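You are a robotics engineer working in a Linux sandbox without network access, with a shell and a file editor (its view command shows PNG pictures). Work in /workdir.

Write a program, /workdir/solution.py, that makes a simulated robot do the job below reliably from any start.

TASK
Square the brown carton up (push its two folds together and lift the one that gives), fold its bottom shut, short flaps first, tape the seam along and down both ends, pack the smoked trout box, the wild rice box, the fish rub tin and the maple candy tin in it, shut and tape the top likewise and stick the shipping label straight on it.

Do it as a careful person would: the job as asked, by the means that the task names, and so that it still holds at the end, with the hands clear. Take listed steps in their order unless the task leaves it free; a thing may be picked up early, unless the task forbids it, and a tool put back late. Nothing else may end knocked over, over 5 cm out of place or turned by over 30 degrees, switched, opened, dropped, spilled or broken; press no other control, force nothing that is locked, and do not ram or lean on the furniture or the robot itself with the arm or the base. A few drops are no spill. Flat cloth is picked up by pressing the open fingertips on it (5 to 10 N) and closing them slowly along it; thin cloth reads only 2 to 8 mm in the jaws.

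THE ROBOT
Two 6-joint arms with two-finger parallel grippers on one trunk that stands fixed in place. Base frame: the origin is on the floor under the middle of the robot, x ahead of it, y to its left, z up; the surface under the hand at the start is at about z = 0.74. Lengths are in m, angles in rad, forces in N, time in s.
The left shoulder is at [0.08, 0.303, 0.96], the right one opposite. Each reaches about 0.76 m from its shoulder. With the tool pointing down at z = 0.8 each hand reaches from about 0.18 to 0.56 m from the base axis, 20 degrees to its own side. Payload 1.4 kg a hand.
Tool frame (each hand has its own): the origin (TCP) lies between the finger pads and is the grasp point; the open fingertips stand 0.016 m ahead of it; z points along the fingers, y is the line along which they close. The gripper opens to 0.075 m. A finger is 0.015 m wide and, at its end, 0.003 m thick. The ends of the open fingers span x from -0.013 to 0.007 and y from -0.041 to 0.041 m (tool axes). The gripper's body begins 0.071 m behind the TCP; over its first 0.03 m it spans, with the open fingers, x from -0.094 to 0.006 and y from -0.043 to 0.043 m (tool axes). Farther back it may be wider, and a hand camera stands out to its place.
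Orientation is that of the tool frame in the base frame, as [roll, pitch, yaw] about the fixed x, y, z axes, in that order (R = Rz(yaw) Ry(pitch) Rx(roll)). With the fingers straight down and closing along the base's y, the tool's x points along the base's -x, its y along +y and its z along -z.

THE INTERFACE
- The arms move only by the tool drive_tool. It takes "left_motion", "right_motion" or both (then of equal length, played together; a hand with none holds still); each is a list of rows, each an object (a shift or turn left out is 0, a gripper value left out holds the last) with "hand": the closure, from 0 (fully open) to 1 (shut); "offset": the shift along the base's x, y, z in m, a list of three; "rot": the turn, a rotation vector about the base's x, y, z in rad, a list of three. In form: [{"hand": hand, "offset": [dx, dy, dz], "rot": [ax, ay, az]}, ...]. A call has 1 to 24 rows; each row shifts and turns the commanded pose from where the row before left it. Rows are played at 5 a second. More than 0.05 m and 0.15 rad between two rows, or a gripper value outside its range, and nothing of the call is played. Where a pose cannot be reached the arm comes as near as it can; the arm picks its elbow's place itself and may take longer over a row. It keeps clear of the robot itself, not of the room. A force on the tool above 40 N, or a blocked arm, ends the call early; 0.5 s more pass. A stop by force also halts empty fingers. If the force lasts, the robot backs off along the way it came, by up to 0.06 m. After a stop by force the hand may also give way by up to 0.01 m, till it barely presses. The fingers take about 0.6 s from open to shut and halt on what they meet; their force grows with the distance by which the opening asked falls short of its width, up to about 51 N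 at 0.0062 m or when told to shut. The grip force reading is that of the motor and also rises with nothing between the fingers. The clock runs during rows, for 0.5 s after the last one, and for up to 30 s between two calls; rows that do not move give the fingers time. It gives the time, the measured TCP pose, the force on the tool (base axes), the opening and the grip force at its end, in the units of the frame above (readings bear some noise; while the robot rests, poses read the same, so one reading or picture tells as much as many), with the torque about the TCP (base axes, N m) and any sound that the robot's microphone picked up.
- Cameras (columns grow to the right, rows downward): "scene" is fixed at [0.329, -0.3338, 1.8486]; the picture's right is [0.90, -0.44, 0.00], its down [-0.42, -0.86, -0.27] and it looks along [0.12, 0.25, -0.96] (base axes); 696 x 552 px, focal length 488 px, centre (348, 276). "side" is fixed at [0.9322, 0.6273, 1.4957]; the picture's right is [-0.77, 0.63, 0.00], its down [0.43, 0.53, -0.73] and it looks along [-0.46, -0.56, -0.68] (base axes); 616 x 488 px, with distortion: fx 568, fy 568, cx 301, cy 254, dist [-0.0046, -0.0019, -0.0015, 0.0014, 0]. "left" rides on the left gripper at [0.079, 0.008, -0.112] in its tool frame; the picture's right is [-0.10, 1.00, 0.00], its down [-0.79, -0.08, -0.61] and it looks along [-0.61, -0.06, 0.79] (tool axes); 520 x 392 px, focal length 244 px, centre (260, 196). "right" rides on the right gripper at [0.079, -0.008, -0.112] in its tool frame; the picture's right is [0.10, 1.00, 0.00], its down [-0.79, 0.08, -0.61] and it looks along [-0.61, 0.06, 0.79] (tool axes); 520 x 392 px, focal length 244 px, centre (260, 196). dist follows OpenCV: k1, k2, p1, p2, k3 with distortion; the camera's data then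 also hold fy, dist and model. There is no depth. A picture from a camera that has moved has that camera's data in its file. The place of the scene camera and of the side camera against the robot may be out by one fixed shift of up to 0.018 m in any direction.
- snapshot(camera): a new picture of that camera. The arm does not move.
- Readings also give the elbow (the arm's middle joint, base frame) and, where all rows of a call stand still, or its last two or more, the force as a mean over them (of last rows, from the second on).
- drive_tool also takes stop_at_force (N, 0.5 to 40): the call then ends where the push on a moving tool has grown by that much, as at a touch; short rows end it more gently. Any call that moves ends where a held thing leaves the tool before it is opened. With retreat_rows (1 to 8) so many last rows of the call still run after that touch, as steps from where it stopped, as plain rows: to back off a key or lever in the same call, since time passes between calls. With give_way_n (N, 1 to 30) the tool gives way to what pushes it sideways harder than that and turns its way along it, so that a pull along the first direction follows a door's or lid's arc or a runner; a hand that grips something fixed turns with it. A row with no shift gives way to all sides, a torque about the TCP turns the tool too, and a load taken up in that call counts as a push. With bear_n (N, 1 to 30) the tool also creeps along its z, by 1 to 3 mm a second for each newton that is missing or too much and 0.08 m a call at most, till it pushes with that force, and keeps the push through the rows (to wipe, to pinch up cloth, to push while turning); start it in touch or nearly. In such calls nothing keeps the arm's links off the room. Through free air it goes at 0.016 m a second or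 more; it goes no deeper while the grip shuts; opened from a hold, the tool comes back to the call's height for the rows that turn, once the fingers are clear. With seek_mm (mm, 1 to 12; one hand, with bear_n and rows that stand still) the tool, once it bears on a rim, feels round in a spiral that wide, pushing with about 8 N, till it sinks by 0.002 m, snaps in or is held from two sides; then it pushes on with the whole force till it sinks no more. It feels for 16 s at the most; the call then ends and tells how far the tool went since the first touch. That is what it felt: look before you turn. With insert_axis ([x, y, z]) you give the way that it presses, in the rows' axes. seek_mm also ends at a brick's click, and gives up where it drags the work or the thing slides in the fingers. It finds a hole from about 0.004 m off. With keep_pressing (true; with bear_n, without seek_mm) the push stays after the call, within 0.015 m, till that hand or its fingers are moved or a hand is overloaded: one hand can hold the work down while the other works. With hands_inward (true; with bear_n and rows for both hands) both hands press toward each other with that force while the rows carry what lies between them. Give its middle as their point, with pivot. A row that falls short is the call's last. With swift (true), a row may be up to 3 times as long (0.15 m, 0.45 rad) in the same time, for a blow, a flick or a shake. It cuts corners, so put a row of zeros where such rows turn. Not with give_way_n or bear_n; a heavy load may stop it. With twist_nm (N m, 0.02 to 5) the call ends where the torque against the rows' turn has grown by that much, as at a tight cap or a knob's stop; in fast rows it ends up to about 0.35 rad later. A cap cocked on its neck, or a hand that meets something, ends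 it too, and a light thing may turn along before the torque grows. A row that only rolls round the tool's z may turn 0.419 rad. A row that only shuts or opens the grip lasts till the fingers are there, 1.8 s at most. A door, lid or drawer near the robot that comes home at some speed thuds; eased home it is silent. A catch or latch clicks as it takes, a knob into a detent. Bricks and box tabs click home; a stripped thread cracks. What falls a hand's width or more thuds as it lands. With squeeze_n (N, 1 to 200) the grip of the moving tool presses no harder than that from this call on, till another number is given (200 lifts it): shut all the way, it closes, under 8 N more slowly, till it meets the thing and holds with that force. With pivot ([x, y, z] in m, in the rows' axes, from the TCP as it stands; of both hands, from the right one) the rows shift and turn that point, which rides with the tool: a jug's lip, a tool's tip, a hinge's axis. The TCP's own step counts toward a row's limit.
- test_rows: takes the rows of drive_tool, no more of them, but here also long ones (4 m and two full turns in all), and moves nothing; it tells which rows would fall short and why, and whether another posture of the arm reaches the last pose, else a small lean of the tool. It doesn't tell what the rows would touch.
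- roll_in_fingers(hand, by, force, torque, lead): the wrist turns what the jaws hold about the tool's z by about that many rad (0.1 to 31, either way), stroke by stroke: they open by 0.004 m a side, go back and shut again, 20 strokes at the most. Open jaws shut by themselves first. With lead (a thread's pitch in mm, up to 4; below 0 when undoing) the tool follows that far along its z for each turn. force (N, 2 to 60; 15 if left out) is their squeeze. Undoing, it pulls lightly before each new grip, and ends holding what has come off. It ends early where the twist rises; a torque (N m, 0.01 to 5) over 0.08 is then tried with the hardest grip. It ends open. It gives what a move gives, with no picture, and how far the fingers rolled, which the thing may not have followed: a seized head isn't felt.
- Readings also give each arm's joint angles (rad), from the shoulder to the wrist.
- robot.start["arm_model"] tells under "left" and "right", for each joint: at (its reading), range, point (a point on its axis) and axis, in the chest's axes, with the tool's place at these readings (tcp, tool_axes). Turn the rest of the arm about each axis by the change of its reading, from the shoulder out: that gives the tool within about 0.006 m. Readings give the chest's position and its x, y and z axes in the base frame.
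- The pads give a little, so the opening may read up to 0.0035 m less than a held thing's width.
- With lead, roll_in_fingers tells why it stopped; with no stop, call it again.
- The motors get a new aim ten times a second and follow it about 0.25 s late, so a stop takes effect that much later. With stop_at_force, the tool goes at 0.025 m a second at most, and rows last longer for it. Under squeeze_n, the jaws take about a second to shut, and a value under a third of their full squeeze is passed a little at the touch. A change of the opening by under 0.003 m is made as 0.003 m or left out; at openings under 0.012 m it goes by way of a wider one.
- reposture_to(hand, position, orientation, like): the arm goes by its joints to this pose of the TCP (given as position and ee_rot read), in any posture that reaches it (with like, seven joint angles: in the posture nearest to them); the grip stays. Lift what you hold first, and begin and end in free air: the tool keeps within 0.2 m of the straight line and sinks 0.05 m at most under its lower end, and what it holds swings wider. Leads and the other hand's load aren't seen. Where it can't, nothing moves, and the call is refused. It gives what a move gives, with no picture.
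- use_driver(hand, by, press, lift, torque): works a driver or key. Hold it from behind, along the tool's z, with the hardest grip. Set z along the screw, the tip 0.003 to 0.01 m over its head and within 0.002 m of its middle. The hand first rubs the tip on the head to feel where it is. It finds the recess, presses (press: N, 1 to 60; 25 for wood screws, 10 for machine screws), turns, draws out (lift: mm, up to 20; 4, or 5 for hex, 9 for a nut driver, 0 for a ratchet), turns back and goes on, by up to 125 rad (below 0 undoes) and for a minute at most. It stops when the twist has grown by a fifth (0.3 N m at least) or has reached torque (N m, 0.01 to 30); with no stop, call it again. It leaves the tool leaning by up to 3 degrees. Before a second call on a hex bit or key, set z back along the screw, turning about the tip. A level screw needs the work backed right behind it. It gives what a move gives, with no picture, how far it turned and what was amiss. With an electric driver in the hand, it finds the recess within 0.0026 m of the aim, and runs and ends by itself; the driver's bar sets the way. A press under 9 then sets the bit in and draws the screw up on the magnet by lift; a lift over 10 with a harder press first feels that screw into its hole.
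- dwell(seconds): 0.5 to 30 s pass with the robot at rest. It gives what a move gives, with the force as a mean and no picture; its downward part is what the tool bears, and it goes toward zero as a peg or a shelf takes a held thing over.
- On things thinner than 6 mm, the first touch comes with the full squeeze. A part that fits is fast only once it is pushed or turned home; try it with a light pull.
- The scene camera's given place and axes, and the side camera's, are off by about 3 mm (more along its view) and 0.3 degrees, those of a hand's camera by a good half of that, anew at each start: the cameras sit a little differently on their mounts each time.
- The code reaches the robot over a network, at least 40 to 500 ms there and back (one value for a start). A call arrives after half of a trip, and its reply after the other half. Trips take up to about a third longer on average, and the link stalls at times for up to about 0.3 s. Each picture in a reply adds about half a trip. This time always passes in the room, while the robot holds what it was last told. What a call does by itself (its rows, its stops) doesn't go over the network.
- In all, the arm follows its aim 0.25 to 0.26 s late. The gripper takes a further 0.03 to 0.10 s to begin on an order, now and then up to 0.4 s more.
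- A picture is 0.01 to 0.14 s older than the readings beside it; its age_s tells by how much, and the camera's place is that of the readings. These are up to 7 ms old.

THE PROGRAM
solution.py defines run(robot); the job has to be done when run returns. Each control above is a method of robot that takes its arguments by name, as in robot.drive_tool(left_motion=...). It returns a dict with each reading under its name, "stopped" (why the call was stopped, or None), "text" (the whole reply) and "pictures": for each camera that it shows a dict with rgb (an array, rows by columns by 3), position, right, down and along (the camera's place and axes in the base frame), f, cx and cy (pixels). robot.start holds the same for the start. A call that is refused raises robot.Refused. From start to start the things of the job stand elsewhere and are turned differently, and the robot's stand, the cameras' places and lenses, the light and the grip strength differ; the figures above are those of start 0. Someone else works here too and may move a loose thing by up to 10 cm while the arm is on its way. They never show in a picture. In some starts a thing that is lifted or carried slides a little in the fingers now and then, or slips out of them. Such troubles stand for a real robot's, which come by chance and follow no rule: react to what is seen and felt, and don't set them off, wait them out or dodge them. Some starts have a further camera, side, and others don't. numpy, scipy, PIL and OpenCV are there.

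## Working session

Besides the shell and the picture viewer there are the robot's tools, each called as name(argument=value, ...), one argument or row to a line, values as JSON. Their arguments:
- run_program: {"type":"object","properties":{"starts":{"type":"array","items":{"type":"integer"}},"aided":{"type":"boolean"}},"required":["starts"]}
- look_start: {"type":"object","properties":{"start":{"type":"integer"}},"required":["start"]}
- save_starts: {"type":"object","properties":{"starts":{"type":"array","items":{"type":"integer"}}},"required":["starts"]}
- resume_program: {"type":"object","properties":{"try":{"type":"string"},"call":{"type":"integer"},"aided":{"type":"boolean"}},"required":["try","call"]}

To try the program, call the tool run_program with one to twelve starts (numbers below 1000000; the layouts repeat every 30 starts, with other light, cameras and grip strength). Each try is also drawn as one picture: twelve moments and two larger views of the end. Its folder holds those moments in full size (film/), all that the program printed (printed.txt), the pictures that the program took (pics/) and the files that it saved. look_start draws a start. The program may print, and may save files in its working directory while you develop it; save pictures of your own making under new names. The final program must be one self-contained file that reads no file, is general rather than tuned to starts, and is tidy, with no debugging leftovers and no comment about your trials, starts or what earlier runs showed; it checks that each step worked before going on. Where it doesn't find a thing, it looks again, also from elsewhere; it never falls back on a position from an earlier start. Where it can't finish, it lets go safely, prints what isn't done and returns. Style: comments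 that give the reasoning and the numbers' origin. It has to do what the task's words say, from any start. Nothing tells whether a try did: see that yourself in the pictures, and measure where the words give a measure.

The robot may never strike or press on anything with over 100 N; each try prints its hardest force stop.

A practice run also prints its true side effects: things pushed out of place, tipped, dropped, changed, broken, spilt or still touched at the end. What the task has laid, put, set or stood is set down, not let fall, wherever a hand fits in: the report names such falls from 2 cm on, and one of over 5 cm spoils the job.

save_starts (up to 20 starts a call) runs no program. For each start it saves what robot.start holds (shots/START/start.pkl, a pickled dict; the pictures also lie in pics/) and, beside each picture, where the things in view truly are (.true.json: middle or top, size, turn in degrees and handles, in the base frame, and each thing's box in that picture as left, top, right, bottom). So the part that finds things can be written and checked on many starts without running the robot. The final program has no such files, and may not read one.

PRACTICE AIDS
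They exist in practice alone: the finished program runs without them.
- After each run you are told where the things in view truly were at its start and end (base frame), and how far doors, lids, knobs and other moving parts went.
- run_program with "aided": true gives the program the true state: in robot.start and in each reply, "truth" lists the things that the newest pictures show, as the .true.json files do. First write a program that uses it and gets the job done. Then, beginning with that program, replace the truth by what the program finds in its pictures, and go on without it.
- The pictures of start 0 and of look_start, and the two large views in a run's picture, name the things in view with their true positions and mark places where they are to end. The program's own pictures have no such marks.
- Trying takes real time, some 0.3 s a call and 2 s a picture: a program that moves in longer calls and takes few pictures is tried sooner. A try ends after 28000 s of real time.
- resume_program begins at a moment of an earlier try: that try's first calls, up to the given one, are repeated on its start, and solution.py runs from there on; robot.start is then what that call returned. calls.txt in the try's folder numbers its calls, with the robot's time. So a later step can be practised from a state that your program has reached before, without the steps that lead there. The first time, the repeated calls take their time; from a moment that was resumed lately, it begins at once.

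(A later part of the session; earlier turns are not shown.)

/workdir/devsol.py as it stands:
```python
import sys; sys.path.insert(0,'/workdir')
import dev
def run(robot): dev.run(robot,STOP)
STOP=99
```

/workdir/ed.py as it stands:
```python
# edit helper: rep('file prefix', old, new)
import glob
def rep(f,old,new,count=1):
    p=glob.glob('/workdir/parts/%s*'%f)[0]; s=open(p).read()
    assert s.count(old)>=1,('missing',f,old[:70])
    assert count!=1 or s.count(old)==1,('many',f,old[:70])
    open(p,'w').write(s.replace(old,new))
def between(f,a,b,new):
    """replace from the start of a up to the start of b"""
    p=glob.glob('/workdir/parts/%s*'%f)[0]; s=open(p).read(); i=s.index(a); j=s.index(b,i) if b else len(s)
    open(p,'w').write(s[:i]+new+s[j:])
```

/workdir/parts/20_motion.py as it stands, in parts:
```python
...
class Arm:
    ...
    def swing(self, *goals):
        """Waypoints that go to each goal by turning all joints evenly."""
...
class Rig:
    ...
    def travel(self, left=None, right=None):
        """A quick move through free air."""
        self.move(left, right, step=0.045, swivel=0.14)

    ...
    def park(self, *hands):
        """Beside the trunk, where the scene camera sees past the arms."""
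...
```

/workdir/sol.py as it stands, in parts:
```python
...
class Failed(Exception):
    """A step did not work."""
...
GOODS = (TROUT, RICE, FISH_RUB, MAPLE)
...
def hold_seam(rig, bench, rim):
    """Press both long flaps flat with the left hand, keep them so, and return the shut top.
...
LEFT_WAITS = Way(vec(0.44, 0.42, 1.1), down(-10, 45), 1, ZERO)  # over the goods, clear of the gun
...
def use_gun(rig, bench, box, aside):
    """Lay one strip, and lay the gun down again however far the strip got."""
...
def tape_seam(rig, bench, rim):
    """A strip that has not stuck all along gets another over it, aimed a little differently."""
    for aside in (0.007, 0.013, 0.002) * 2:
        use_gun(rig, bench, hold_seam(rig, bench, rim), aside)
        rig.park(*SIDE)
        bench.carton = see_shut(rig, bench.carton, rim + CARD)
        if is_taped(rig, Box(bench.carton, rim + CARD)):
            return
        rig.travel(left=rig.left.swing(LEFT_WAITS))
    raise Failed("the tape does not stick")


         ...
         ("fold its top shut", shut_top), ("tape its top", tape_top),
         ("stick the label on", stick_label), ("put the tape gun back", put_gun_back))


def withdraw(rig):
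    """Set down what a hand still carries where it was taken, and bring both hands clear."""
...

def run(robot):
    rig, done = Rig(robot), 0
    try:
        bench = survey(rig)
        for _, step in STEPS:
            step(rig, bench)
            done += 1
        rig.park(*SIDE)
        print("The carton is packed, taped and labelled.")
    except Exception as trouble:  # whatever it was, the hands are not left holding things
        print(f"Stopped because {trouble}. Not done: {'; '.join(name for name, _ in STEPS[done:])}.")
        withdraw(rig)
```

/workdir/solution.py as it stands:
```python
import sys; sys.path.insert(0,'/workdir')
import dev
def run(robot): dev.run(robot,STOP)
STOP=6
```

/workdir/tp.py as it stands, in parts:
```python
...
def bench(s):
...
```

```bash
cd /workdir && cat parts/50* && sed -n '1,/^def take_gun/p' parts/60* && sed -n '/^def move_gun/,$p' parts/60*
```

```text
# ---------------------------------------------------------------- room on the table

CELL = 0.005
GRID = np.stack(np.meshgrid(np.arange(0.1, 0.9, CELL), np.arange(-0.85, 0.85, CELL), TABLE, indexing="ij"), -1)[:, :, 0]

# Where the carton is worked on: the places at which both arms reach all that each step needs.
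FLAT_AT = Place(vec(0.42, 0.02, TABLE), 0)
STAND_AT = Place(vec(0.43, 0.02, TABLE), 0)
SHUT_AT = Place(vec(0.45, -0.105, TABLE), 5)
FOLDED_AT = Place(vec(0.442, -0.108, TABLE), -4)  # folding the long flaps may push it this far
TURNED_AT = Place(vec(0.41, -0.05, TABLE), 4)
PACK_AT = Place(vec(0.40, 0.02, TABLE), 0)
GOODS_FROM_Y = 0.29  # to the right of this the left hand works low over the table

GUN_MASS, GUN_WEIGHT = vec(0.115, 0.005, 0), 4.2  # from how far the arm sags under it
TAPING_GRIP = 0.055  # from the handle's middle towards the roll
GUN_PLAN = GUN_SHAPE + [np.vstack([drum(0.018, 0, 0) + ROLLER, block(0.03, 0.035, 0, 0) + (0.09, 0.02, 0)])]
# Discs (x, y, radius) that cover the gun and the open fingers at its handle, and the hand above them.
GUN_DISCS = [(-0.05, 0, 0.014), (-0.02, 0, 0.014), (0.035, 0.028, 0.014), (0.035, -0.028, 0.014),
             (0.06, 0.03, 0.02), (*ROLL[:2], 0.056), (0.2, -0.01, 0.028), (*ROLLER[:2], 0.018)]
GUN_HAND_DISCS = [(-0.01, 0, 0.055), (0.05, 0, 0.05), (0.137, 0, 0.02), (-0.06, 0, 0.02)]


def cells(points):
    return np.clip(np.round((points - GRID[0, 0])[..., :2] / CELL).astype(int), 0, np.subtract(GRID.shape[:2], 1))


def footprint(solids):
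    mask = np.zeros(GRID.shape[:2], np.uint8)
    for solid in solids:
        cv2.fillConvexPoly(mask, cv2.convexHull(cells(solid)[:, ::-1].astype(np.int32)), 1)
    return mask > 0


def gaps_to(mask):
    """Each cell's distance from a mask; below zero inside it."""
    return (ndimage.distance_transform_edt(~mask) - ndimage.distance_transform_edt(mask)) * CELL


def room(gaps, p, heading, discs):
    """The least gap that discs leave when placed at p, or at each of many points p."""
    R = turn(Z, heading)
    return np.min([gaps[tuple(np.moveaxis(cells(p + R @ vec(x, y, 0)), -1, 0))] - r for x, y, r in discs], 0)


class Bench:
    """The table's extent, what stands fixed on it, and where the loose things were last seen."""

    def __init__(self, views, flat, gun, label, goods):
        self.flat, self.gun, self.label, self.goods = flat, gun, label, goods
        self.gun_home, self.stand, self.carton = gun, None, None
        votes = 0
        for view in views:
            # From afar a hand camera would take the blue wall behind the table's edge for table.
            near = np.linalg.norm(GRID - view.p, axis=-1) < 0.6
            votes += sample(Colours(view).table, view.project(GRID)) * (near if view.hand else 2)
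        bare = ndimage.binary_opening(votes >= 2, iterations=2)
        loose = gaps_to(footprint(put(FLAT_SHAPE, flat) + put(GUN_PLAN, gun) + self.solids_of_goods())) < 0.025
        patches, _ = ndimage.label(bare | loose)
        top = footprint([GRID[bare & (patches == np.argmax(np.bincount(patches[bare])))]])
        self.fixed = ndimage.binary_opening(top & ~bare & ~loose, iterations=3) | footprint(put(FEEDER_PLAN, label))
        self.inside = gaps_to(~top)

    def solids_of_goods(self, but=None):
        return [put(shape_of(good), place)[0] for good, place in self.goods.items() if good != but]

    def gaps(self, solids):
        return gaps_to(self.fixed | footprint(solids))

    def flat_moves(self):
        """The slides that take the flat carton to its place: (from, to, heading of the two hands).

        The hands stay left and right of it, within 50 degrees, so a large turn goes in parts.
        """
        place, moves = self.flat, []
        while not moves or abs(place.heading) > 1e-6:
            hands = wrap(place.heading, 90)
            heading = wrap(place.heading + np.clip(-place.heading, -50 - hands, 50 - hands))
            p = FLAT_AT.p
            if abs(heading) > 1e-6:  # keep its corners' circle clear, and its middle on the table
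                choices = FLAT_AT.p + np.outer(np.arange(-0.1, 0.06, 0.01), X)
                spare = np.minimum(room(self.gaps([]), choices, 0, [(0, 0, math.hypot(*FLAT_HALF))]),
                                   room(self.inside, choices, 0, [(0, 0, 0.12)]))
                p = choices[np.argmax(spare)]
            moves.append((place, Place(p, heading), hands))
            place = moves[-1][1]
        return moves

    def flat_sweep(self):
        """What the flat carton, and the fingers at its edges, pass over on those slides."""
        solids = []
        for start, end, hands in self.flat_moves():
            half = half_between_hands(start, hands)
            for f in np.linspace(0, 1, 9):
                p, change = start.p + (end.p - start.p) * f, wrap(end.heading - start.heading) * f
                solids += put(FLAT_SHAPE, Place(p, start.heading + change))
                solids += put([block(0.04, half + 0.045, 0, 0)], Place(p, hands + change))
        return solids

    def gun_stand(self, arm):
        """Where to lay the gun so that it is out of the way and can be held from either end.

        Taping needs the hand turned half round from how it first reaches the gun. The wrist has
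        both turns only when the gun lies across the arm.
        """
        at_work = put(shut(TABLE), SHUT_AT) + put(shut(TABLE), FOLDED_AT)
        low, high = self.gaps(self.flat_sweep() + at_work), gaps_to(footprint(at_work))
        high = np.minimum(high, GRID[..., 0] - PLATE_EDGE + 0.015)
        points = GRID[:90:2, 20:160:2].reshape(-1, 3)
        choices = []
        for heading in range(-120, -39, 5):
            # The wrist's motor stands out from the hand, away from the shoulder, at the rim's height.
            wrist = points + ahead(heading) * (TAPING_GRIP + LINKS[5][2])
            out = (wrist - shoulder("right")) * (1, 1, 0)
            motor = wrist + 0.06 * out / np.linalg.norm(out, axis=1, keepdims=True)
            spare = np.min([room(low, points, heading, GUN_DISCS),
                            room(high, points, heading, GUN_HAND_DISCS) - 0.005,
                            room(high, motor, heading, [(0, 0, 0.04)]),
                            room(self.inside, points, heading, [(*GUN_MASS[:2], 0.02), (*ROLLER[:2], -0.01)])], 0)
            # More than 25 mm of room gains nothing; then nearer to the seam's start is better.
            merit = np.minimum(spare, 0.025) - 0.02 * np.linalg.norm(points - (0.27, -0.25, TABLE), axis=1)
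            choices += [(m, Place(p, heading)) for m, p in zip(merit, points) if m > -0.01]
        for _, place in sorted(choices, key=lambda choice: -choice[0]):
            holds = [gun_hold(place, taping) for taping in (False, True)]
            if min(arm.margin(p + Z * lift, R) for p, R in holds for lift in (0, 0.1)) > 0.06:
                return place
        raise Failed("there is no room to lay the gun ready")


def half_between_hands(flat, hands):
    """From the flat carton's middle to the edges that hands of this heading push on."""
    return FLAT_HALF[1] if abs(wrap(flat.heading - hands, 180)) < 45 else FLAT_HALF[0]


def gun_hold(place, taping, pitch=12):
    """The tool on the gun's handle, as near to the heavy roll as the fingers' shape allows."""
    p = at_height(place.p, GUN_AXIS + 0.002)
    if taping:
        return p + ahead(place.heading) * TAPING_GRIP, down(place.heading + 180)
    return p + ahead(place.heading) * 0.03, down(place.heading, pitch)


# How a good is held: the tool's yaw against the good's heading, its pitch, and how far the TCP is
# short of the good's middle and under its top.
Hold = namedtuple("Hold", "yaw pitch short sink")

# In the carton the camera's stalk rests over a flap's edge, so the TCP gets no lower than 0.802.
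# The goods are therefore held by their very top, and the boxes by their near end, far end down.
PACKING_HOLDS = {TROUT: (18, 0.045, -0.005), RICE: (0, 0.035, -0.001), FISH_RUB: (4, 0, -0.005), MAPLE: (4, 0, -0.005)}


def holds_of(good, place, packing):
    """The ways to hold a good, each with a cost for being less sure."""
    if is_tin(good):
        yaws = [(yaw - place.heading, abs(yaw) / 30) for yaw in range(-90, 91, 10)]
    else:  # closing on a box turns it into line
        yaws = [(end + off, abs(off)) for end in (0, 180) for off in ([0] if packing else (0, -12, 12, -25, 25, -35, 35))]
    if packing:
        return [(Hold(yaw, *PACKING_HOLDS[good]), cost) for yaw, cost in yaws]
    return [(Hold(yaw, pitch, short, 0.004), cost + pitch / 4 + short * 200) for yaw, cost in yaws
            for pitch in range(0, 59, 4) for short in ([0] if is_tin(good) else (0, 0.015, 0.03))]


def tool_on(good, place, hold):
    yaw = place.heading + hold.yaw
    return at_height(place.p - ahead(place.heading + round(hold.yaw / 180) * 180) * hold.short,
                     TABLE + good.height - hold.sink), down(yaw, hold.pitch)


def room_for_hold(arm, gaps, good, place, hold):
    """The least gap around the open fingers and a low camera; -1 if out of the arm's reach."""
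    p, R = tool_on(good, place, hold)
    camera = p + R @ CAMERA
    barred = any(norm(p - q) < 0.02 and norm(rotvec(R @ Q.T)) < 0.3 for q, Q in arm.barred)
    if barred or arm.margin(p, R) < 0.04 or camera[2] < TABLE + 0.022:
        return -1
    discs = [(x, y, 0.008) for x in (-0.01, 0.015) for y in (-0.042, 0.042)]
    if camera[2] < TABLE + 0.065:
        discs.append((-norm((camera - p)[:2]), 0, 0.02))
    return room(gaps, p, place.heading + hold.yaw, discs)


def best_hold(arm, bench, good, place, packing):
    gaps = bench.gaps(bench.solids_of_goods(but=good))
    rated = [(min(spare, 0.01) * 1000 - cost, hold) for hold, cost in holds_of(good, place, packing)
             for spare in [room_for_hold(arm, gaps, good, place, hold)] if spare > (0.002 if packing else -0.006)]
    return max(rated, key=lambda pair: pair[0])[1] if rated else None


def discs_of(good):
    reach = (good.length - good.width) / 2
    return [(x, 0, good.width * (0.5 if is_tin(good) else 0.6)) for x in (-reach, 0, reach)]


def spot_for(arm, bench, good, hold, keep_out):
    """A free place, beyond keep_out, that this hold reaches and from which the good can be packed."""
    others = bench.gaps(bench.solids_of_goods(but=good))
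    zone = np.minimum(keep_out, bench.inside)
    points = GRID[::2, ::2].reshape(-1, 3)
    points = points[np.linalg.norm((points - shoulder("left"))[:, :2], axis=1) < 0.5]
    choices = []
    for heading in (0, 30, -30, 60):
        # 25 mm beside a good leave room for an open finger.
        spare = np.minimum(room(zone, points, heading, discs_of(good)) + 0.02, room(others, points, heading, discs_of(good)))
        merit = np.minimum(spare, 0.04) - 0.02 * np.linalg.norm(points - (0.4, 0.36, TABLE), axis=1) - abs(heading) * 2e-5
        choices += [(m, Place(p, heading)) for m, s, p in zip(merit, spare, points) if s > 0.025]
    for _, place in sorted(choices, key=lambda choice: -choice[0]):
        holds = (hold._replace(yaw=0), Hold(0, *PACKING_HOLDS[good]))
        # With 15 mm of reach to spare, as it will not come down just there.
        farther = Place(place.p + unit(at_height(place.p - shoulder("left"), 0)) * 0.015, place.heading)
        if min(room_for_hold(arm, others, good, at, h) for h in holds for at in (place, farther)) > 0.003:
            return place
    raise Failed(f"there is no room to set the {good.name} aside")


# ---------------------------------------------------------------- making room

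def survey(rig):
    """Calibrate, and find the things of the job and the free parts of the table."""
    views = calibrate(rig)
    view = rig.look()
    flat = find(rig, "carton", spot_flat, "left", [FLAT_AT.p], view)
    gun = find(rig, "tape gun", spot_gun, "right", view=view)
    label = find(rig, "shipping label", spot_label, "right", view=view)
    goods = {good: find(rig, good.name, lambda v: spot_good(v, good, gun), "left", view=view) for good in GOODS}
    return Bench(views, flat, gun, label, goods)


def taping_hold(arm, gun):
    """None where the wrist has not the turn for it. Fingers that close a little out of line turn the gun."""
    p, R = gun_hold(gun, True)
    holds = [(p, turn(Z, off) @ R) for off in (0, -4, 4, -8, 8, -12, 12)]
    return next((hold for hold in holds if arm.margin(*hold) > 0.02), None)


def take_gun(rig, bench, goal=None):
def move_gun(rig, bench, goal):
    for _ in range(3):
        pitch = take_gun(rig, bench, goal)
        set_down(rig, "right", *gun_hold(goal, False, pitch), 0.055)
        rig.park("right")
        bench.gun = find(rig, "tape gun", spot_gun, "right", [goal.p])
        if lies_at(bench.gun, goal):
            return
    raise Failed("the tape gun could not be laid in its place")


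def lay_gun_ready(rig, bench):
    bench.stand = bench.gun_stand(rig.right)
    move_gun(rig, bench, bench.stand)


def look_at_goods(rig, bench):
    rig.park(*SIDE)
    view = rig.look()
    for good, last in bench.goods.items():
        bench.goods[good] = find(rig, good.name, lambda v: spot_good(v, good, bench.gun), "left", [last.p], view)


def take_good(rig, bench, good, hold):
    """Grip the good where it was last seen and lift it; say whether that worked."""
    arm, place = rig.left, bench.goods[good]
    p, R = tool_on(good, place, hold)
    over = p - R[:, 2] * 0.05 + Z * 0.03
    rig.travel(left=arm.swing(arm.raised(at_height(over, 0.95), R, 0)) + [arm.raised(over, R)])
    rig.settle("left")
    if not still_there(rig, shape_of(good), place, "left"):
        pass
    elif not rig.reach(left=[arm.raised(p - R[:, 2] * 0.02 + Z * 0.015, R), Way(p, R)]):
        arm.barred.append((p, R))
    else:
        rig.move(left=Way(grip=1))
        if has_good(rig, good):
            arm.carry(place.p, 1.0)  # each weighs about 4 oz
            arm.origin = (p, R)
            rig.move(left=[arm.raised(over, R), arm.raised(at_height(over, 0.88), R)], step=0.02)
            if has_good(rig, good):
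                return True
        let_go(rig, "left", 0.075)
    rig.move(left=arm.rise(0.95))
    return False


def has_good(rig, good):
    return -0.006 < rig.left.opening - good.width < 0.003


def lay_flat(rig, bench, good):
    """A good that slips from the fingers may land on its side or end. A push at its top tips it back."""
    arm = rig.left
    for _ in range(3):
        rig.park(*SIDE)
        above = rig.look()
        seen = find(rig, good.name, lambda v: spot_good(v, good, bench.gun, postures(good)), "left",
                    [bench.goods[good].p], above)
        rig.travel(left=arm.swing(lookout_over("left", seen.p)) + [Way(), Way()])
        tall, place = posture_of([above, rig.look("left")], good, seen.p)
        bench.goods[good] = place
        if tall < good.height + 0.005:
            return
        gaps = np.minimum(bench.gaps(bench.solids_of_goods(but=good)), bench.inside)
        lands_on = [(x, 0, good.width / 2) for x in (0.04, tall - 0.01)]
        heading = max(place.heading + 90, place.heading - 90, key=lambda h: room(gaps, place.p, h, lands_on))

        def fingertips(along, over_top):
            p = place.p + ahead(heading) * along + Z * (tall + over_top)
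            R = arm.leaned(p + Z * 0.016, down(heading_of(p - shoulder("left"))))
            return Way(tip_at(p, R), R, 1)

        # It is past its balance once the fingertips are over its far lower edge.
        behind, beyond = -good.height / 2 - 0.025, good.height / 2 + 0.02
        rig.move(left=[fingertips(behind, 0.1), fingertips(behind, 0.02)])
        rig.settle("left")
        rig.move(left=[fingertips(behind, -0.012), fingertips(0, -0.012), fingertips(beyond, -0.007)], step=0.01)
        rig.move(left=arm.rise(0.95))


def set_goods_aside(rig, bench, keep_out):
    """Move each good that is in the way, or that cannot be packed from where it lies."""
    for _ in range(14):
        look_at_goods(rig, bench)
        awkward = [good for good, place in bench.goods.items()
                   if room(keep_out, place.p, place.heading, discs_of(good)) < -0.005
                   or not best_hold(rig.left, bench, good, place, True)]
        if not awkward:
            return
        # The nearest first: a steep hand reaching past them would touch them with its camera.
        awkward.sort(key=lambda good: norm(bench.goods[good].p - shoulder("left")))
        holds = [(good, best_hold(rig.left, bench, good, bench.goods[good], False)) for good in awkward]
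        good, hold = next((pair for pair in holds if pair[1]), holds[0])
        if not hold:
            raise Failed(f"the {good.name} is out of reach")
        goal = spot_for(rig.left, bench, good, hold, keep_out)
        if (take_good(rig, bench, good, hold)
                and set_down(rig, "left", *tool_on(good, goal, hold._replace(yaw=0)), 0.075, over=0.1)):
            bench.goods[good] = goal
        else:
            lay_flat(rig, bench, good)
    raise Failed("the goods could not be set aside")


def clear_table(rig, bench):
    set_goods_aside(rig, bench, np.minimum(gaps_to(footprint(bench.flat_sweep())) - 0.01, GRID[..., 1] - GOODS_FROM_Y))


def at_edges(rig, middle, heading, half, forward_by, up=0.0, push=0.0):
    """Both hands' shut fingers upright at opposite edges. The card is so low that they must brush the table."""
    ways = {}
    for hand, side in SIDE.items():
        out = ahead(heading + 90) * side
        p = middle + ahead(heading) * forward_by + out * half + Z * up
        R = down(heading, 0, -8 * side)
        R = rig.arms[hand].leaned(tip_at(p, R), R)
        ways[hand] = Way(tip_at(p, R, 0.002), R, 1, -out * push - Z * (0 if up else 1.2))
    return ways


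def together(*steps):
    return {hand: [ways[hand] for ways in steps] for hand in SIDE}


def slide_flat(rig, start, end, hands):
    """Clamp the flat carton between the fingertips, too lightly to open it, and slide it."""
    half, change = half_between_hands(start, hands) + 0.003, wrap(end.heading - start.heading)
    # The hands' cameras point at the robot, so the fingers keep 0.3 m from it as far as they can.
    nearest = min(start.p[0] - half * abs(ahead(hands)[1]), end.p[0] - half * abs(ahead(hands + change)[1]))
    forward_by = np.clip(0.3 - nearest, 0, 0.08)

    def fingers(f, gap=0.0, up=0.0, push=0.0):
        return at_edges(rig, start.p + (end.p - start.p) * f, hands + change * f, half + gap, forward_by, up, push)

    above = fingers(0, 0.015, 0.15)
    rig.travel(**{hand: rig.arms[hand].swing(above[hand]) for hand in SIDE})
    rig.move(**fingers(0, 0.015, 0.018))
    rig.settle(*SIDE)
    if still_there(rig, FLAT_SHAPE, start):
        rig.move(**together(fingers(0, 0.012, 0.003), fingers(0, 0.008), fingers(0), fingers(0, push=2), fingers(0, push=4)), step=0.005)
        rig.move(**together(*(fingers(f, push=4) for f in np.linspace(0, 1, 7)[1:])), step=0.012, swivel=0.06)
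        rig.move(**together(fingers(1), fingers(1, 0.012, 0.012)), step=0.01)
    rig.travel(**{hand: arm.rise(0.92) for hand, arm in rig.arms.items()})


def place_flat(rig, bench):
    for _ in range(7):
        rig.park(*SIDE)
        bench.flat = find(rig, "carton", spot_flat, "left", [bench.flat.p])
        if norm(bench.flat.p - FLAT_AT.p) < 0.02 and abs(bench.flat.heading) < 5:
            return
        slide_flat(rig, *bench.flat_moves()[0])
    raise Failed("the flat carton could not be slid into place")
```

```bash
cd /workdir && cat parts/70* parts/85*
```

```text
# ---------------------------------------------------------------- squaring up

class Box:
    """Points across a carton (away from the robot), along it (to the left) and above a height."""

    def __init__(self, place, height):
        self.origin, self.heading = at_height(place.p, height), place.heading
        self.across, self.along = ahead(place.heading), ahead(place.heading + 90)

    def at(self, across=0.0, along=0.0, up=0.0):
        return self.origin + self.across * across + self.along * along + Z * up


def open_folds(rig, flat, opening, slack):
    """Push the folds together and swing the right one up and over; say whether the carton opened.

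    Flat, the walls are at dead centre, and only a push at the height of the right fold's crease
    has leverage. So that hand has one fingertip on the table and the other, a little open, at the
    crease. The short wall under that fold turns about the end of the long wall that stays down.
    The left hand is a mere stop. It lands with some slack, so as not to come down on the card.
    """
    box, H = Box(flat._replace(p=flat.p + ahead(flat.heading + 90) * slack), TABLE), turn(Z, flat.heading)
    left_R, right_R, bear = H @ down(10, 8, -32), H @ down(-10, 8, 25), -2 * Z
    crease = (opening + 0.006) * math.sin(math.radians(25))

    def stop(back=0.0, up=0.0, push=0.0):
        return Way(tip_at(box.at(0, FLAT_HALF[1] + 0.003 + back, up), left_R, 0.002), left_R, 1,
                   ZERO if up else bear - box.along * push)

    def lifter(angle, radius, push=0.0, lift=0.0, up=0.0):
        p = box.at(0, HALF_W - HALF_L, crease + up) - turn(box.across, -angle) @ box.along * radius
        return Way(tip_at(p, right_R, 0.002, opening / 2 + 0.003), right_R, closure(opening), box.along * push + Z * lift)

    def stop_holds():
        return rig.left.lag() @ box.along > -0.015

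    rig.travel(left=rig.left.swing(stop(0.014, 0.14)), right=rig.right.swing(lifter(0, 0.175 + slack, up=0.14)))
    rig.move(left=stop(0.008, 0.018), right=lifter(0, 0.172 + slack, up=0.018))
    rig.settle(*SIDE)
    opened = False
    if still_there(rig, FLAT_SHAPE, flat):
        # A leaning fingertip judders when it slides on the table. So both close in above it, and
        # the right one brings the carton up to the left one.
        rig.move(left=[stop(0.003, 0.004), stop(0.001, 0.001), stop(0.001), stop(0.001), stop(0.001, push=1), stop(push=6)],
                 right=[lifter(0, 0.167 + slack, up=0.004), lifter(0, 0.163 + slack, up=0.001), lifter(0, 0.161, 0, -1),
                        lifter(0, 0.159, 1, -1), lifter(0, 0.159, 3, -1), lifter(0, 0.161, 6, -1)], step=0.004)
        for angle, push in ((6, 8), (7, 13), (7, 20), (15, 9), (35, 7), (50, 6)):
            if stop_holds() and (push < 20 or rig.right.lag()[2] < 0.006):  # no harder, once the fold rises
                rig.move(left=stop(push=push), right=lifter(angle, 0.161 if angle < 40 else 0.158, push, 0.6 + 0.06 * push), step=0.01)
        # Tilted as one plate, it would hold the hands 0.04 m farther apart.
        opened = stop_holds() and (rig.left.lag() - rig.right.lag()) @ box.along < 0.012
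        if not opened:
            rig.move(left=[stop(push=3), stop(up=0.015 * (not stop_holds()))],
                     right=[lifter(10, 0.165, 2), lifter(0, 0.175, up=0.005)], step=0.015)
    if opened:
        for angle, radius, push in ((60, 0.155, 5), (80, 0.15, 3.5), (100, 0.148, 3)):
            rig.move(left=stop(push=push), right=lifter(angle, radius, push, 0.5), step=0.012)
        rig.move(right=lifter(106, 0.15, 3, -3), step=0.01)
    rig.move(left=[stop(0.012, 0.004 if opened else 0.02), stop(0.05, 0.06), stop(0.14, 0.18)])
    if opened:
        # A crease keeps 0.6 of the angle it is held at, so go on to the walls' limit of 135.
        rig.move(right=[lifter(angle, 0.155, 2.5, -4) for angle in (120, 133)], step=0.012, hold=28)
        rig.move(right=[lifter(120, 0.158, 1.5, -2), lifter(105, 0.16, 1, -1), lifter(90, 0.16), lifter(75, 0.162),
                        lifter(60, 0.2), lifter(60, 0.24)], step=0.015)
    rig.move(right=rig.right.rise(0.97))
    return opened


def see_lying(rig, guess):
    """The opened carton's place and the slant of its short walls; no place if it fell flat again.

    A third of it may be seen against the floor, where card cannot be told from the boards.
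    """
    rig.park(*SIDE)
    place, (slant,), match = fit_carton(rig.look(), lying_tube, guess, (80,), (12,))
    return place if match > 0.5 and 60 < slant < 102 else None, slant


def square_up(rig, bench):
    for opening, slack in ((0.015, 0.003), (0.015, 0.007), (0.010, 0.005), (0.020, 0.003), (0.012, 0.008)):
        place_flat(rig, bench)
        if open_folds(rig, bench.flat, opening, slack):
            bench.carton, _ = see_lying(rig, Place(bench.flat.p + ahead(bench.flat.heading + 90) * HALF_W, bench.flat.heading))
            if bench.carton:
                return
    raise Failed("the carton did not open")


def stand_up(rig, bench):
    """Pinch the upper flap at the near end and lift that end, while the far end slides in under it."""
    arm = rig.right

    def hand(foot, heading, tilt, bend, back=0.0):
        """foot is the middle of the lower far edge; the flap is bent up from the table by bend."""
        H = turn(Z, heading)
        hinge = turn(Y, tilt) @ vec(-WALL - FLAP, -0.03, 2 * HALF_W + 0.002)
        R = H @ turn(Y, bend) @ frame(ahead(45), ahead(-45))
        return Way(foot + H @ (hinge - turn(Y, bend) @ X * 0.055) - R[:, 2] * back, R)

    for _ in range(3):
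        tube, slant = see_lying(rig, bench.carton)
        if not tube:
            raise Failed("the carton did not stay open")
        start = tube.p + ahead(tube.heading) * FLAT_HALF[0]
        ready = hand(start, tube.heading, 0, 28, 0.06)
        rig.travel(right=arm.swing(Way(ready.p + vec(0, -0.03, 0.09), ready.R, 0)) + [ready])
        rig.settle("right")
        if still_there(rig, lying_tube(slant), tube):
            rig.move(right=hand(start, tube.heading, 0, 28), step=0.015)
            rig.move(right=Way(grip=1))
            if has_card(arm):
                break
            rig.move(right=[Way(grip=0), ready])
        rig.move(right=arm.rise(1.02))
    else:
        raise Failed("the carton's flap could not be pinched")
    end = STAND_AT.p - X * HALF_W + Y * 0.015
    # Share of the foot's way, tilt, bend and lift. The lift at 68 lets the foot come all the way.
    for f, tilt, bend, up in ((0.1, 12, 40, 0), (0.25, 25, 52, 0), (0.45, 40, 66, 0), (0.7, 55, 78, 0.002),
                              (1, 68, 85, 0.008), (1, 68, 85, 0), (1, 76, 85, -0.001), (1, 84, 86, -0.001), (1, 90, 87, -0.001)):
        rig.move(right=hand(start + (end - start) * f + Z * up, tube.heading * (1 - f), tilt, bend), step=0.02, swivel=0.08)
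    if not has_card(arm):
        raise Failed("the carton's flap slipped out of the fingers")
    rig.move(right=Way(grip=0.5))
    rig.move(right=hand(end, 0, 90, 87, 0.08))
    rig.travel(right=arm.raised(arm.p + vec(0, -0.08, 0.03), arm.R))
    bench.carton = STAND_AT


def has_card(arm):
    return 0.0012 < arm.opening < 0.007


# ---------------------------------------------------------------- turning over and packing

def turn_over(rig, bench):
    """Clamp the end walls between the hands, lift, and roll the left wrist by half a turn.

    The left hand's two fingertips drive the carton; the right's shut tips are its other bearing.
    """
    def clamp(place, height, roll, push=0.0, gap=0.0):
        box = Box(place, height)
        axis = turn(box.across, 3) @ box.along
        left_R = turn(axis, roll) @ frame(-axis, -Z)
        right_R = level(place.heading + 82, 22, 80)
        half = HALF_L + CARD + gap
        return {"left": Way(tip_at(box.origin + axis * half, left_R), left_R, closure(0.045), -axis * push),
                "right": Way(tip_at(box.origin - axis * half, right_R, 0.002), right_R, 1, axis * push)}

    # The lower fingertip is just on the wall. Lifted to `high`, the flaps swing clear of the table.
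    held, high = RIM_UPSIDE_DOWN - WALL + 0.034, 0.905
    for _ in range(3):
        rig.park(*SIDE)
        start = see_shut(rig, bench.carton, RIM_UPSIDE_DOWN + CARD)
        above = clamp(start, held + 0.1, -90, gap=0.04)
        rig.travel(**{hand: arm.swing(arm.raised(*above[hand][:3])) for hand, arm in rig.arms.items()})
        rig.move(**clamp(start, held, -90, gap=0.025))
        rig.settle(*SIDE)
        if still_there(rig, shut(RIM_UPSIDE_DOWN), start):
            break
        rig.move(**{hand: arm.rise(0.98) for hand, arm in rig.arms.items()})
    else:
        raise Failed("the carton does not stay put")
    rig.move(**together(clamp(start, held, -90), clamp(start, held, -90, 8)), step=0.01)
    rig.move(**clamp(start, high, -90, 8), step=0.015)
    for f in (0.25, 0.5, 0.75, 1):
        place = Place(start.p + (TURNED_AT.p - start.p) * f, start.heading + (TURNED_AT.heading - start.heading) * f)
        rig.move(**clamp(place, high, -90 + 180 * f, 8), swivel=0.1)
    low = TABLE + RIM_UPSIDE_DOWN + CARD - held
    rig.move(**clamp(TURNED_AT, low + 0.015, 90, 8), step=0.015)
    rig.move(**clamp(TURNED_AT, low - 0.008, 90, 8), step=0.008)
    rig.move(**together(clamp(TURNED_AT, low - 0.004, 90), clamp(TURNED_AT, low, 90, gap=0.03)), step=0.012)
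    rig.move(**{hand: arm.rise(1.0) for hand, arm in rig.arms.items()})
    bench.carton = TURNED_AT


# Across, along, the TCP's height, the tool's yaw against the carton, and its roll. The right short
# flap will be folded deep inside, so that end stays empty. The boxes lie across the middle, rice on
# trout, and the tins stand at the left end, where the hand leans away from the long walls.
PLACES_INSIDE = {TROUT: (-0.042, 0, 0.804, 0, 0), RICE: (-0.04, 0, 0.816, 0, 0),
                 FISH_RUB: (-0.035, 0.066, 0.802, -90, -10), MAPLE: (0.035, 0.066, 0.802, -90, 10)}


def put_inside(rig, bench, good):
    """Say whether the good was still in the hand to be put in."""
    arm = rig.left
    across, along, height, yaw, roll = PLACES_INSIDE[good]
    for _ in range(3):
        box = Box(bench.carton, RIM_UPRIGHT)
        p, R = at_height(box.at(across, along), height), down(box.heading + yaw, 0, roll)
        # Carried level, as it was taken, so that its far end clears the flaps.
        over = arm.raised(at_height(p, 0.98), down(box.heading + yaw, PACKING_HOLDS[good][0], roll))
        rig.move(left=[arm.rise(0.98), over], step=0.04, swivel=0.14)
        if still_there(rig, standing(RIM_UPRIGHT, (0,) * 4), bench.carton):
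            break
        rig.park("left")
        bench.carton, _ = see_open(rig, bench.carton, RIM_UPRIGHT)
    else:
        raise Failed("the carton does not stay put")
    rig.settle("left")
    if not has_good(rig, good):
        let_go(rig, "left", 0.075)
        return False
    rig.move(left=[arm.raised(at_height(p, 0.92), R), arm.raised(at_height(p, 0.87), R)], step=0.02)
    rig.settle("left")
    rig.move(left=[Way(p + Z * 0.02, R), Way(p, R)], step=0.012)
    let_go(rig, "left", good.width + 0.013)
    rig.move(left=[arm.raised(at_height(p, 0.88), R), over])
    return True


def is_packed(rig, bench, good, released):
    """A good that was let go in the carton may be hidden there; one that slipped has to be seen in it."""
    rig.park("left")
    seen = spot_good(rig.look(), good, bench.gun, None if released else postures(good))
    return footprint(put(shut(TABLE), bench.carton))[tuple(cells(seen.p))] if seen else released


def pack(rig, bench):
    carry_by_flaps(rig, bench, RIM_UPRIGHT, PACK_AT)
    rig.move(left=Way(grip=0.5), right=Way(grip=0.5))
    rig.move(**{hand: arm.rise(1.0) for hand, arm in rig.arms.items()})
    rig.park(*SIDE)
    for good in GOODS:
        for _ in range(4):
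            set_goods_aside(rig, bench, GRID[..., 1] - GOODS_FROM_Y + 0.05)
            bench.carton, _ = see_open(rig, bench.carton, RIM_UPRIGHT)
            hold = best_hold(rig.left, bench, good, bench.goods[good], True)
            released = take_good(rig, bench, good, hold) and put_inside(rig, bench, good)
            if is_packed(rig, bench, good, released):
                del bench.goods[good]
                break
            lay_flat(rig, bench, good)
        else:
            raise Failed(f"the {good.name} could not be packed")
```

```bash
cd /workdir && for f in runs/1[01][0-9]_*/log.txt runs/09[5-9]_*/log.txt; do awk -v f=$f '/^== [0-9]+ [a-z]/{step=$2} /still_there False/{flag=1; n=$1; next} flag&&/[0-9]+s /{print f, "step",step,"call",n, $3; flag=0}' $f; done | awk '{print $3,$6}' | sed 's/:[0-9]*\*\?//' | sort | uniq -c | sort -k2n | head -40; sed -n '/^def fold_near_flap/,/^def hold_seam/p' sol.py
```

```text
      7 0 take_gun
     17 1 take_good
      1 2 slide_flat
      8 5 take_gun
      3 7 take_good
      2 9 take_gun
      6 11 take_gun
def fold_near_flap(rig, box, rest):
    """The left hand pushes it down, against the right hand's fingers behind the far wall."""
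    near, hook_R = LongFlap(box, "near"), turn(box.along, -22) @ down(box.heading + 90, 45)

    def hook(across, up, push=ZERO):
        return Way(tip_at(box.at(across, -0.02, up), hook_R), hook_R, 1, push)

    def with_counter(way):
        level_part = way.push @ box.across
        aside, counter = -box.along * 0.3 * level_part, 0.85 * level_part + 0.5
        return {"left": way._replace(push=way.push + aside),
                "right": hook(0.1, -0.015, -counter * (box.across + 0.7 * Z) - 0.3 * aside)}

    rig.travel(right=rig.right.swing(hook(0.08, 0.11)))
    rig.move(right=[hook(0.115, 0.03), hook(0.115, -0.015), hook(0.1, -0.015)], step=0.02)
    if rig.left.p[2] > box.origin[2] + FLAP:  # no longer astride the flap
        rig.move(left=[near.pad(rest - 20, up=0.07), near.pad(rest - 20)], step=0.02)
    rig.move(left=near.pad(rest - 6), step=0.015)
    rest = near.press_over(rig, rest, with_counter)
    rig.move(left=Way(at_height(rig.left.p, box.origin[2] + 0.135)), right=[hook(0.115, 0), hook(0.09, 0.1)], step=0.02)
    return rest


def hold_seam(rig, bench, rim):
```

```bash
cd /workdir && for f in runs/1[01][0-9]_*/log.txt runs/09[5-9]_*/log.txt; do awk -v f=$f '/^== [0-9]+ [a-z]/{step=$2} /spot_gun/{if(step=="" || step==0) g=g" | "$0} /still_there False/{if(step==0) hit=1} END{if(hit) print f, g}' $f; done | cut -c1-330
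```

```text
runs/113_start111/log.txt  | 44  = spot_gun 445,-241 h24.0  T - | 45  = spot_gun 445,-241 h24.0  T - | 53  = spot_gun 445,-241 h24.0  T - | 70  = spot_gun 253,-182 h-64.9  T 256,-180,769 y-65 t0
runs/113_start98/log.txt  | 43  = spot_gun 330,-335 h-6.4  T - | 44  = spot_gun 330,-335 h-6.4  T - | 49  = spot_gun 330,-335 h-6.4  T 329,-335,769 y-6 t0 | 59  = spot_gun 302,-409 h17.6  T 301,-409,769 y17 t0 | 64  = spot_gun 302,-409 h17.2  T 301,-409,769 y17 t0 | 78  = spot_gun 472,-362 h-80.6  T 471,-357,769 y-80 t0
runs/095_start9/log.txt  | 43  = spot_gun 427,-261 h2.2  T - | 44  = spot_gun 427,-261 h2.2  T - | 49  = spot_gun 427,-261 h2.2  T -
runs/096_start17/log.txt  | 43  = spot_gun 384,-387 h0.0  T - | 44  = spot_gun 384,-387 h0.0  T - | 49  = spot_gun 384,-387 h0.0  T - | 61  = spot_gun 272,-285 h-64.5  T 276,-282,769 y-65 t0
runs/096_start9/log.txt  | 43  = spot_gun 426,-261 h1.9  T - | 44  = spot_gun 426,-261 h1.9  T - | 49  = spot_gun 426,-261 h1.9  T - | 64  = spot_gun 241,-187 h-55.5  T 243,-187,769 y-55 t0
runs/099_start17/log.txt  | 43  = spot_gun 384,-387 h0.0  T - | 44  = spot_gun 384,-387 h0.0  T - | 49  = spot_gun 384,-387 h0.0  T - | 62  = spot_gun 271,-285 h-64.5  T 274,-282,769 y-65 t0
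```

```bash
cd /workdir && grep -n "STEPS" dev.py devsol.py | cut -c1-260; sed -n '/^def go/,$p' dev.py | cut -c1-240
```

```text
dev.py:154:        for k,(name,step) in enumerate(STEPS):
def go(px,ck=None,stop=99,save=None,after=None):
    instrument(px)
    try:
        if ck: k0,px.n,rig,bench=pickle.load(open(ck,'rb')); rig.robot=px
        else: rig=Rig(px); k0=0; bench=survey(rig)
        for k,(name,step) in enumerate(STEPS):
            if k<k0: continue
            if save: rig.robot=None; pickle.dump((k,px.n,rig,bench),open(save,'wb')); rig.robot=px
            if k>=stop: break
            log('== %d %s (call %d, %.0f s)'%(k,name,px.n,px.time)); step(rig,bench)
        else: rig.park(*SIDE)
        if after: after(rig,bench)
        log('== END',px.n,px.time); ok='ok'
    except Failed as e:
        ok='FAILED %s @%s'%(e,' '.join('%s:%d'%(f.name,f.lineno) for f in traceback.extract_tb(e.__traceback__)[1:] if f.name not in('wrapped','move','play'))); log('==',px.n,ok)
    except Exception: ok=traceback.format_exc()[-500:]; log(ok)
    if px.robot:
        print(px.n,ok[:200])
        if ok!='ok':
            for cam in('scene','side'):
                try: px.snapshot(camera=cam)
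                except Exception: pass
def run(robot,stop=99,after=None,last=1e9):
    LAST[0]=last
    try: run1(robot,stop,after)
    except Diverged: pass
def run1(robot,stop,after):
    """resume/START.pkl, if there, says what to resume"""
    start=os.getcwd().split('_start')[-1]; cfg='/workdir/resume/%s.pkl'%start
    if robot.start['time']>0:
        parent,upto,ck=pickle.load(open(cfg,'rb')); px=Proxy(robot,load(parent),upto,out='rec.pkl'); px.write(('parent',parent,upto)); go(px,ck,stop,after=after)
    else: go(Proxy(robot,out='rec.pkl'),None,stop,after=after)
Arm.barred=[]; Rig.stops=0
```

```bash
cd /workdir && cat t27.py | head -30; ./py t27.py 2>&1 | tail -45 | cut -c1-200
```

```text
import sys,glob,re,dev,numpy as np,pickle
from sol import *
tot=0
for d in sorted(glob.glob('runs/*_start*')):
    if int(d[5:8])<88 or not glob.glob(d+'/rec.pkl'): continue
    R={};par=False
    with open(d+'/rec.pkl','rb') as f:
        while True:
            try: x=pickle.load(f)
            except Exception: break
            if x[0]!='parent': x[3].pop('pictures',None); R[x[0]]=x[1:]
            else: par=True
    tot+=not par
    L=open(d+'/log.txt').read().splitlines()
    for n,(c,a,r) in R.items():
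        if c=='drive_tool' and r['stopped'] and 'held thing' in r['stopped']:
            w=next((l for l in L if l.split()[0].isdigit() and int(l.split()[0])>=n and ':' in l.split()[2]),'? ? ?').split()[2]
            if 'flap' in w: continue
            h='left' if '(left' in r['stopped'] else 'right'
            def T(k):
                for m in range(k,k+12):
                    if m in R and 'truth' in R[m][2]: return {t['name']:t for t in R[m][2]['truth']}
                return {}
            t=T(n+1); o=''
            for nm,x in t.items():
                if (h=='left' and ('tin' in nm or 'box' in nm)) or (h=='right' and 'gun' in nm):
                    if x['tilt']>3 or h=='right': o+=' %s t%d z%.3f'%(nm[:9],x['tilt'],x['centre'][2])
            print(d[5:],n,w,h,r['stopped'][11:18],'z%.3f'%r[h+'_position'][2],o)
print(tot)
088_start10 458 take_gun:1155 right row 7 ( z0.875 
088_start8 95 take_good:1221 left row 5 ( z0.856 
089_start14 347 take_good:1221 left row 5 ( z0.864 
089_start19 335 take_good:1221 left row 5 ( z0.879 
095_start10 597 take_gun:1164 right row 8 ( z0.911  blue tape t0 z0.769
095_start15 262 use_gun:1819 right row 21  z1.121 
096_start17 98 take_good:1246 left row 5 ( z0.857 
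096_start7 91 set_down:1200* left row 1 ( z0.810 
099_start22 468 take_gun:1191 right row 4 ( z0.848 
099_start25 501 take_gun:1191 right row 5 ( z0.870 
099_start28 443 take_good:1261 left row 5 ( z0.876 
101_start10 498 take_gun:1194 right row 10  z0.946 
101_start14 104 set_down:1217 left row 11  z0.817 
101_start14 120 take_good:1264 left row 5 ( z0.863 
101_start16 235 take_gun:1194 right row 7 ( z0.902  blue tape t0 z0.769
101_start19 71 set_down:1217 left row 9 ( z0.813 
101_start5 94 take_good:1264 left row 6 ( z0.865 
101_start5 262 take_gun:1194 right row 8 ( z0.906  blue tape t0 z0.769
106_start35 389 take_good:1287 left row 6 ( z0.880 
106_start37 81 take_good:1287 left row 6 ( z0.871 
106_start41 66 take_good:1287 left row 6 ( z0.868 
106_start49 340 put_inside:2053 left row 4 ( z0.987  smoked tr t90 z0.800
110_start72 519 lay_tape:1967 right row 1 ( z1.100 
110_start74 539 fetch_gun:1907 right row 22  z1.118 
111_start61 439 take_good:1346 left row 5 ( z0.864 
111_start65 95 set_down:1293 left row 5 ( z0.833 
111_start65 387 take_good:1346 left row 5 ( z0.863 
111_start65 525 take_gun:1269 right row 7 ( z0.899 
111_start66 67 take_good:1346 left row 6 ( z0.883 
111_start68 438 take_good:1346 left row 5 ( z0.872 
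111_start76 410 take_good:1346 left row 5 ( z0.869 
113_start91 69 take_good:1345 left row 5 ( z0.846 
113_start98 53 take_gun:1268 right row 7 ( z0.920  blue tape t0 z0.769
113_start98 96 take_good:1345 left row 6 ( z0.869 
114
```

```bash
cd /workdir && ./py - <<'E'
from ed import *
rep('90','''         ("stick the label on", stick_label), ("put the tape gun back", put_gun_back))
''','''         ("stick the label on", stick_label), ("put the tape gun back", put_gun_back))
# These begin with a look at how things stand, so they can be begun again after an arm has stopped.
REPEATABLE = (lay_gun_ready, clear_table, tape_bottom, pack, tape_top, put_gun_back)
''')
rep('90','''def run(robot):
''','''def perform(step, rig, bench):
    for _ in range(2 if step in REPEATABLE else 0):
        try:
            return step(rig, bench)
        except Stopped as trouble:
            print(f"A step is begun again, because {trouble}.")
            withdraw(rig)
    return step(rig, bench)


def run(robot):
''')
rep('90','''            step(rig, bench)
            done''','''            perform(step, rig, bench)
            done''')
rep('85','''    for good in GOODS:
        for _ in range(4):''','''    for good in list(bench.goods):
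        for _ in range(4):''')
rep('80','''        use_gun(rig, bench, hold_seam(rig, bench, rim), aside)
''','''        if rig.left.p[1] > LEFT_WAITS.p[1]:  # it is parked
            rig.travel(left=rig.left.swing(LEFT_WAITS))
        use_gun(rig, bench, hold_seam(rig, bench, rim), aside)
''')
rep('80','''            return
        rig.travel(left=rig.left.swing(LEFT_WAITS))
    raise Failed("the tape does not stick")''','''            return
        rig.park("left")
    raise Failed("the tape does not stick")''')
E
sed -i "s/; step(rig,bench)$/; perform(step,rig,bench)/" dev.py; grep -n "perform" dev.py; ./mk; awk 'length>120{print FILENAME": "FNR": "$0}' parts/*.py
```

```text
158:            log('== %d %s (call %d, %.0f s)'%(k,name,px.n,px.time)); perform(step,rig,bench)
parts/20_motion.py: 114:         return command, forward(self.hand, free + lead + (LADEN_FRICTION > 0) * (LADEN_FRICTION - FRICTION * self.rubbing))
parts/20_motion.py: 199:                 if not hand or mishaps > jolts or not (too_far or "held thing left" in stopped or "passed its limit" in stopped):
parts/20_motion.py: 218:             parts = max(1, *(math.ceil(max(norm(shift) / 0.049, norm(twist) / 0.148)) for shift, twist, _ in gaps.values()))
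parts/20_motion.py: 234:                 for row in (last, last, {arm: (eased or pose, None, grip) for arm, (pose, eased, grip) in last.items()}):
parts/40_vision.py: 226:                     and share(view, colours.tan | colours.blue, [roll]) > 0.6 and share(view, colours.blue, [hub]) > 0.3):
parts/50_room.py: 157:         yaws = [(end + off, abs(off)) for end in (0, 180) for off in ([0] if packing else (0, -12, 12, -25, 25, -35, 35))]
parts/50_room.py: 204:         spare = np.minimum(room(zone, points, heading, discs_of(good)) + 0.02, room(others, points, heading, discs_of(good)))
parts/50_room.py: 205:         merit = np.minimum(spare, 0.04) - 0.02 * np.linalg.norm(points - (0.4, 0.36, TABLE), axis=1) - abs(heading) * 2e-5
parts/60_clear.py: 228:         rig.move(**together(fingers(0, 0.012, 0.003), fingers(0, 0.008), fingers(0), fingers(0, push=2), fingers(0, push=4)), step=0.005)
parts/70_erect.py: 32:         return Way(tip_at(p, right_R, 0.002, opening / 2 + 0.003), right_R, closure(opening), box.along * push + Z * lift)
parts/70_erect.py: 44:         rig.move(left=[stop(0.003, 0.004), stop(0.001, 0.001), stop(0.001), stop(0.001), stop(0.001, push=1), stop(push=6)],
parts/70_erect.py: 49:                 rig.move(left=stop(push=push), right=lifter(angle, 0.161 if angle < 40 else 0.158, push, 0.6 + 0.06 * push), step=0.01)
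parts/70_erect.py: 83:             bench.carton, _ = see_lying(rig, Place(bench.flat.p + ahead(bench.flat.heading + 90) * HALF_W, bench.flat.heading))
parts/70_erect.py: 120:                               (1, 68, 85, 0.008), (1, 68, 85, 0), (1, 76, 85, -0.001), (1, 84, 86, -0.001), (1, 90, 87, -0.001)):
parts/70_erect.py: 121:         rig.move(right=hand(start + (end - start) * f + Z * up, tube.heading * (1 - f), tilt, bend), step=0.02, swivel=0.08)
parts/75_flaps.py: 30:         p = tip_at(self.hinge + Q @ Z * radius - normal * CARD + Z * up, R, y=-np.sign(R[:, 1] @ self.inward) * opening / 2)
parts/75_flaps.py: 73:         return {hand: Flap(box, hand, hand, pitch).pinch(grip, up, skew=skew) for hand, pitch in (("left", 30), ("right", 20))}
parts/75_flaps.py: 134:     rig.move(right=[right.astride(-0.04, 0.045, 0.008), right.astride(-0.035, 0.07, 0.014), right.astride(0.03, 0.07, 0.014),
parts/80_tape.py: 197:     rig.travel(**{hand: arm.swing(arm.raised(at_height(looks[hand].p, 0.99), *looks[hand][1:3])) + [looks[hand], Way(), Way()]
parts/80_tape.py: 199:     ends = [tape_contrast(rig.look(hand), box, [box.at(0, side * (HALF_L + CARD), -depth) for depth in (0.01, 0.02, 0.03, 0.04)])
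parts/88_label.py: 28:             rig.move(right=[arm.raised(p - along * back + Z * up, R) for back, up in ((0.02, 0.025), (0.03, 0.06), (0.03, 0.14))], step=0.012)
parts/88_label.py: 48:     label = fit_shape(view, np.where(paper, ~bare, -1), shape, lambda _: place.p - ahead(place.heading) * 0.03, range(0, 180, 15))
parts/88_label.py: 81:     rig.move(left=rig.left.swing(LEFT_WAITS) + fingertip_way_in(box) + [fingertip(box, across, 0.028, 0.03)], step=0.035)
```

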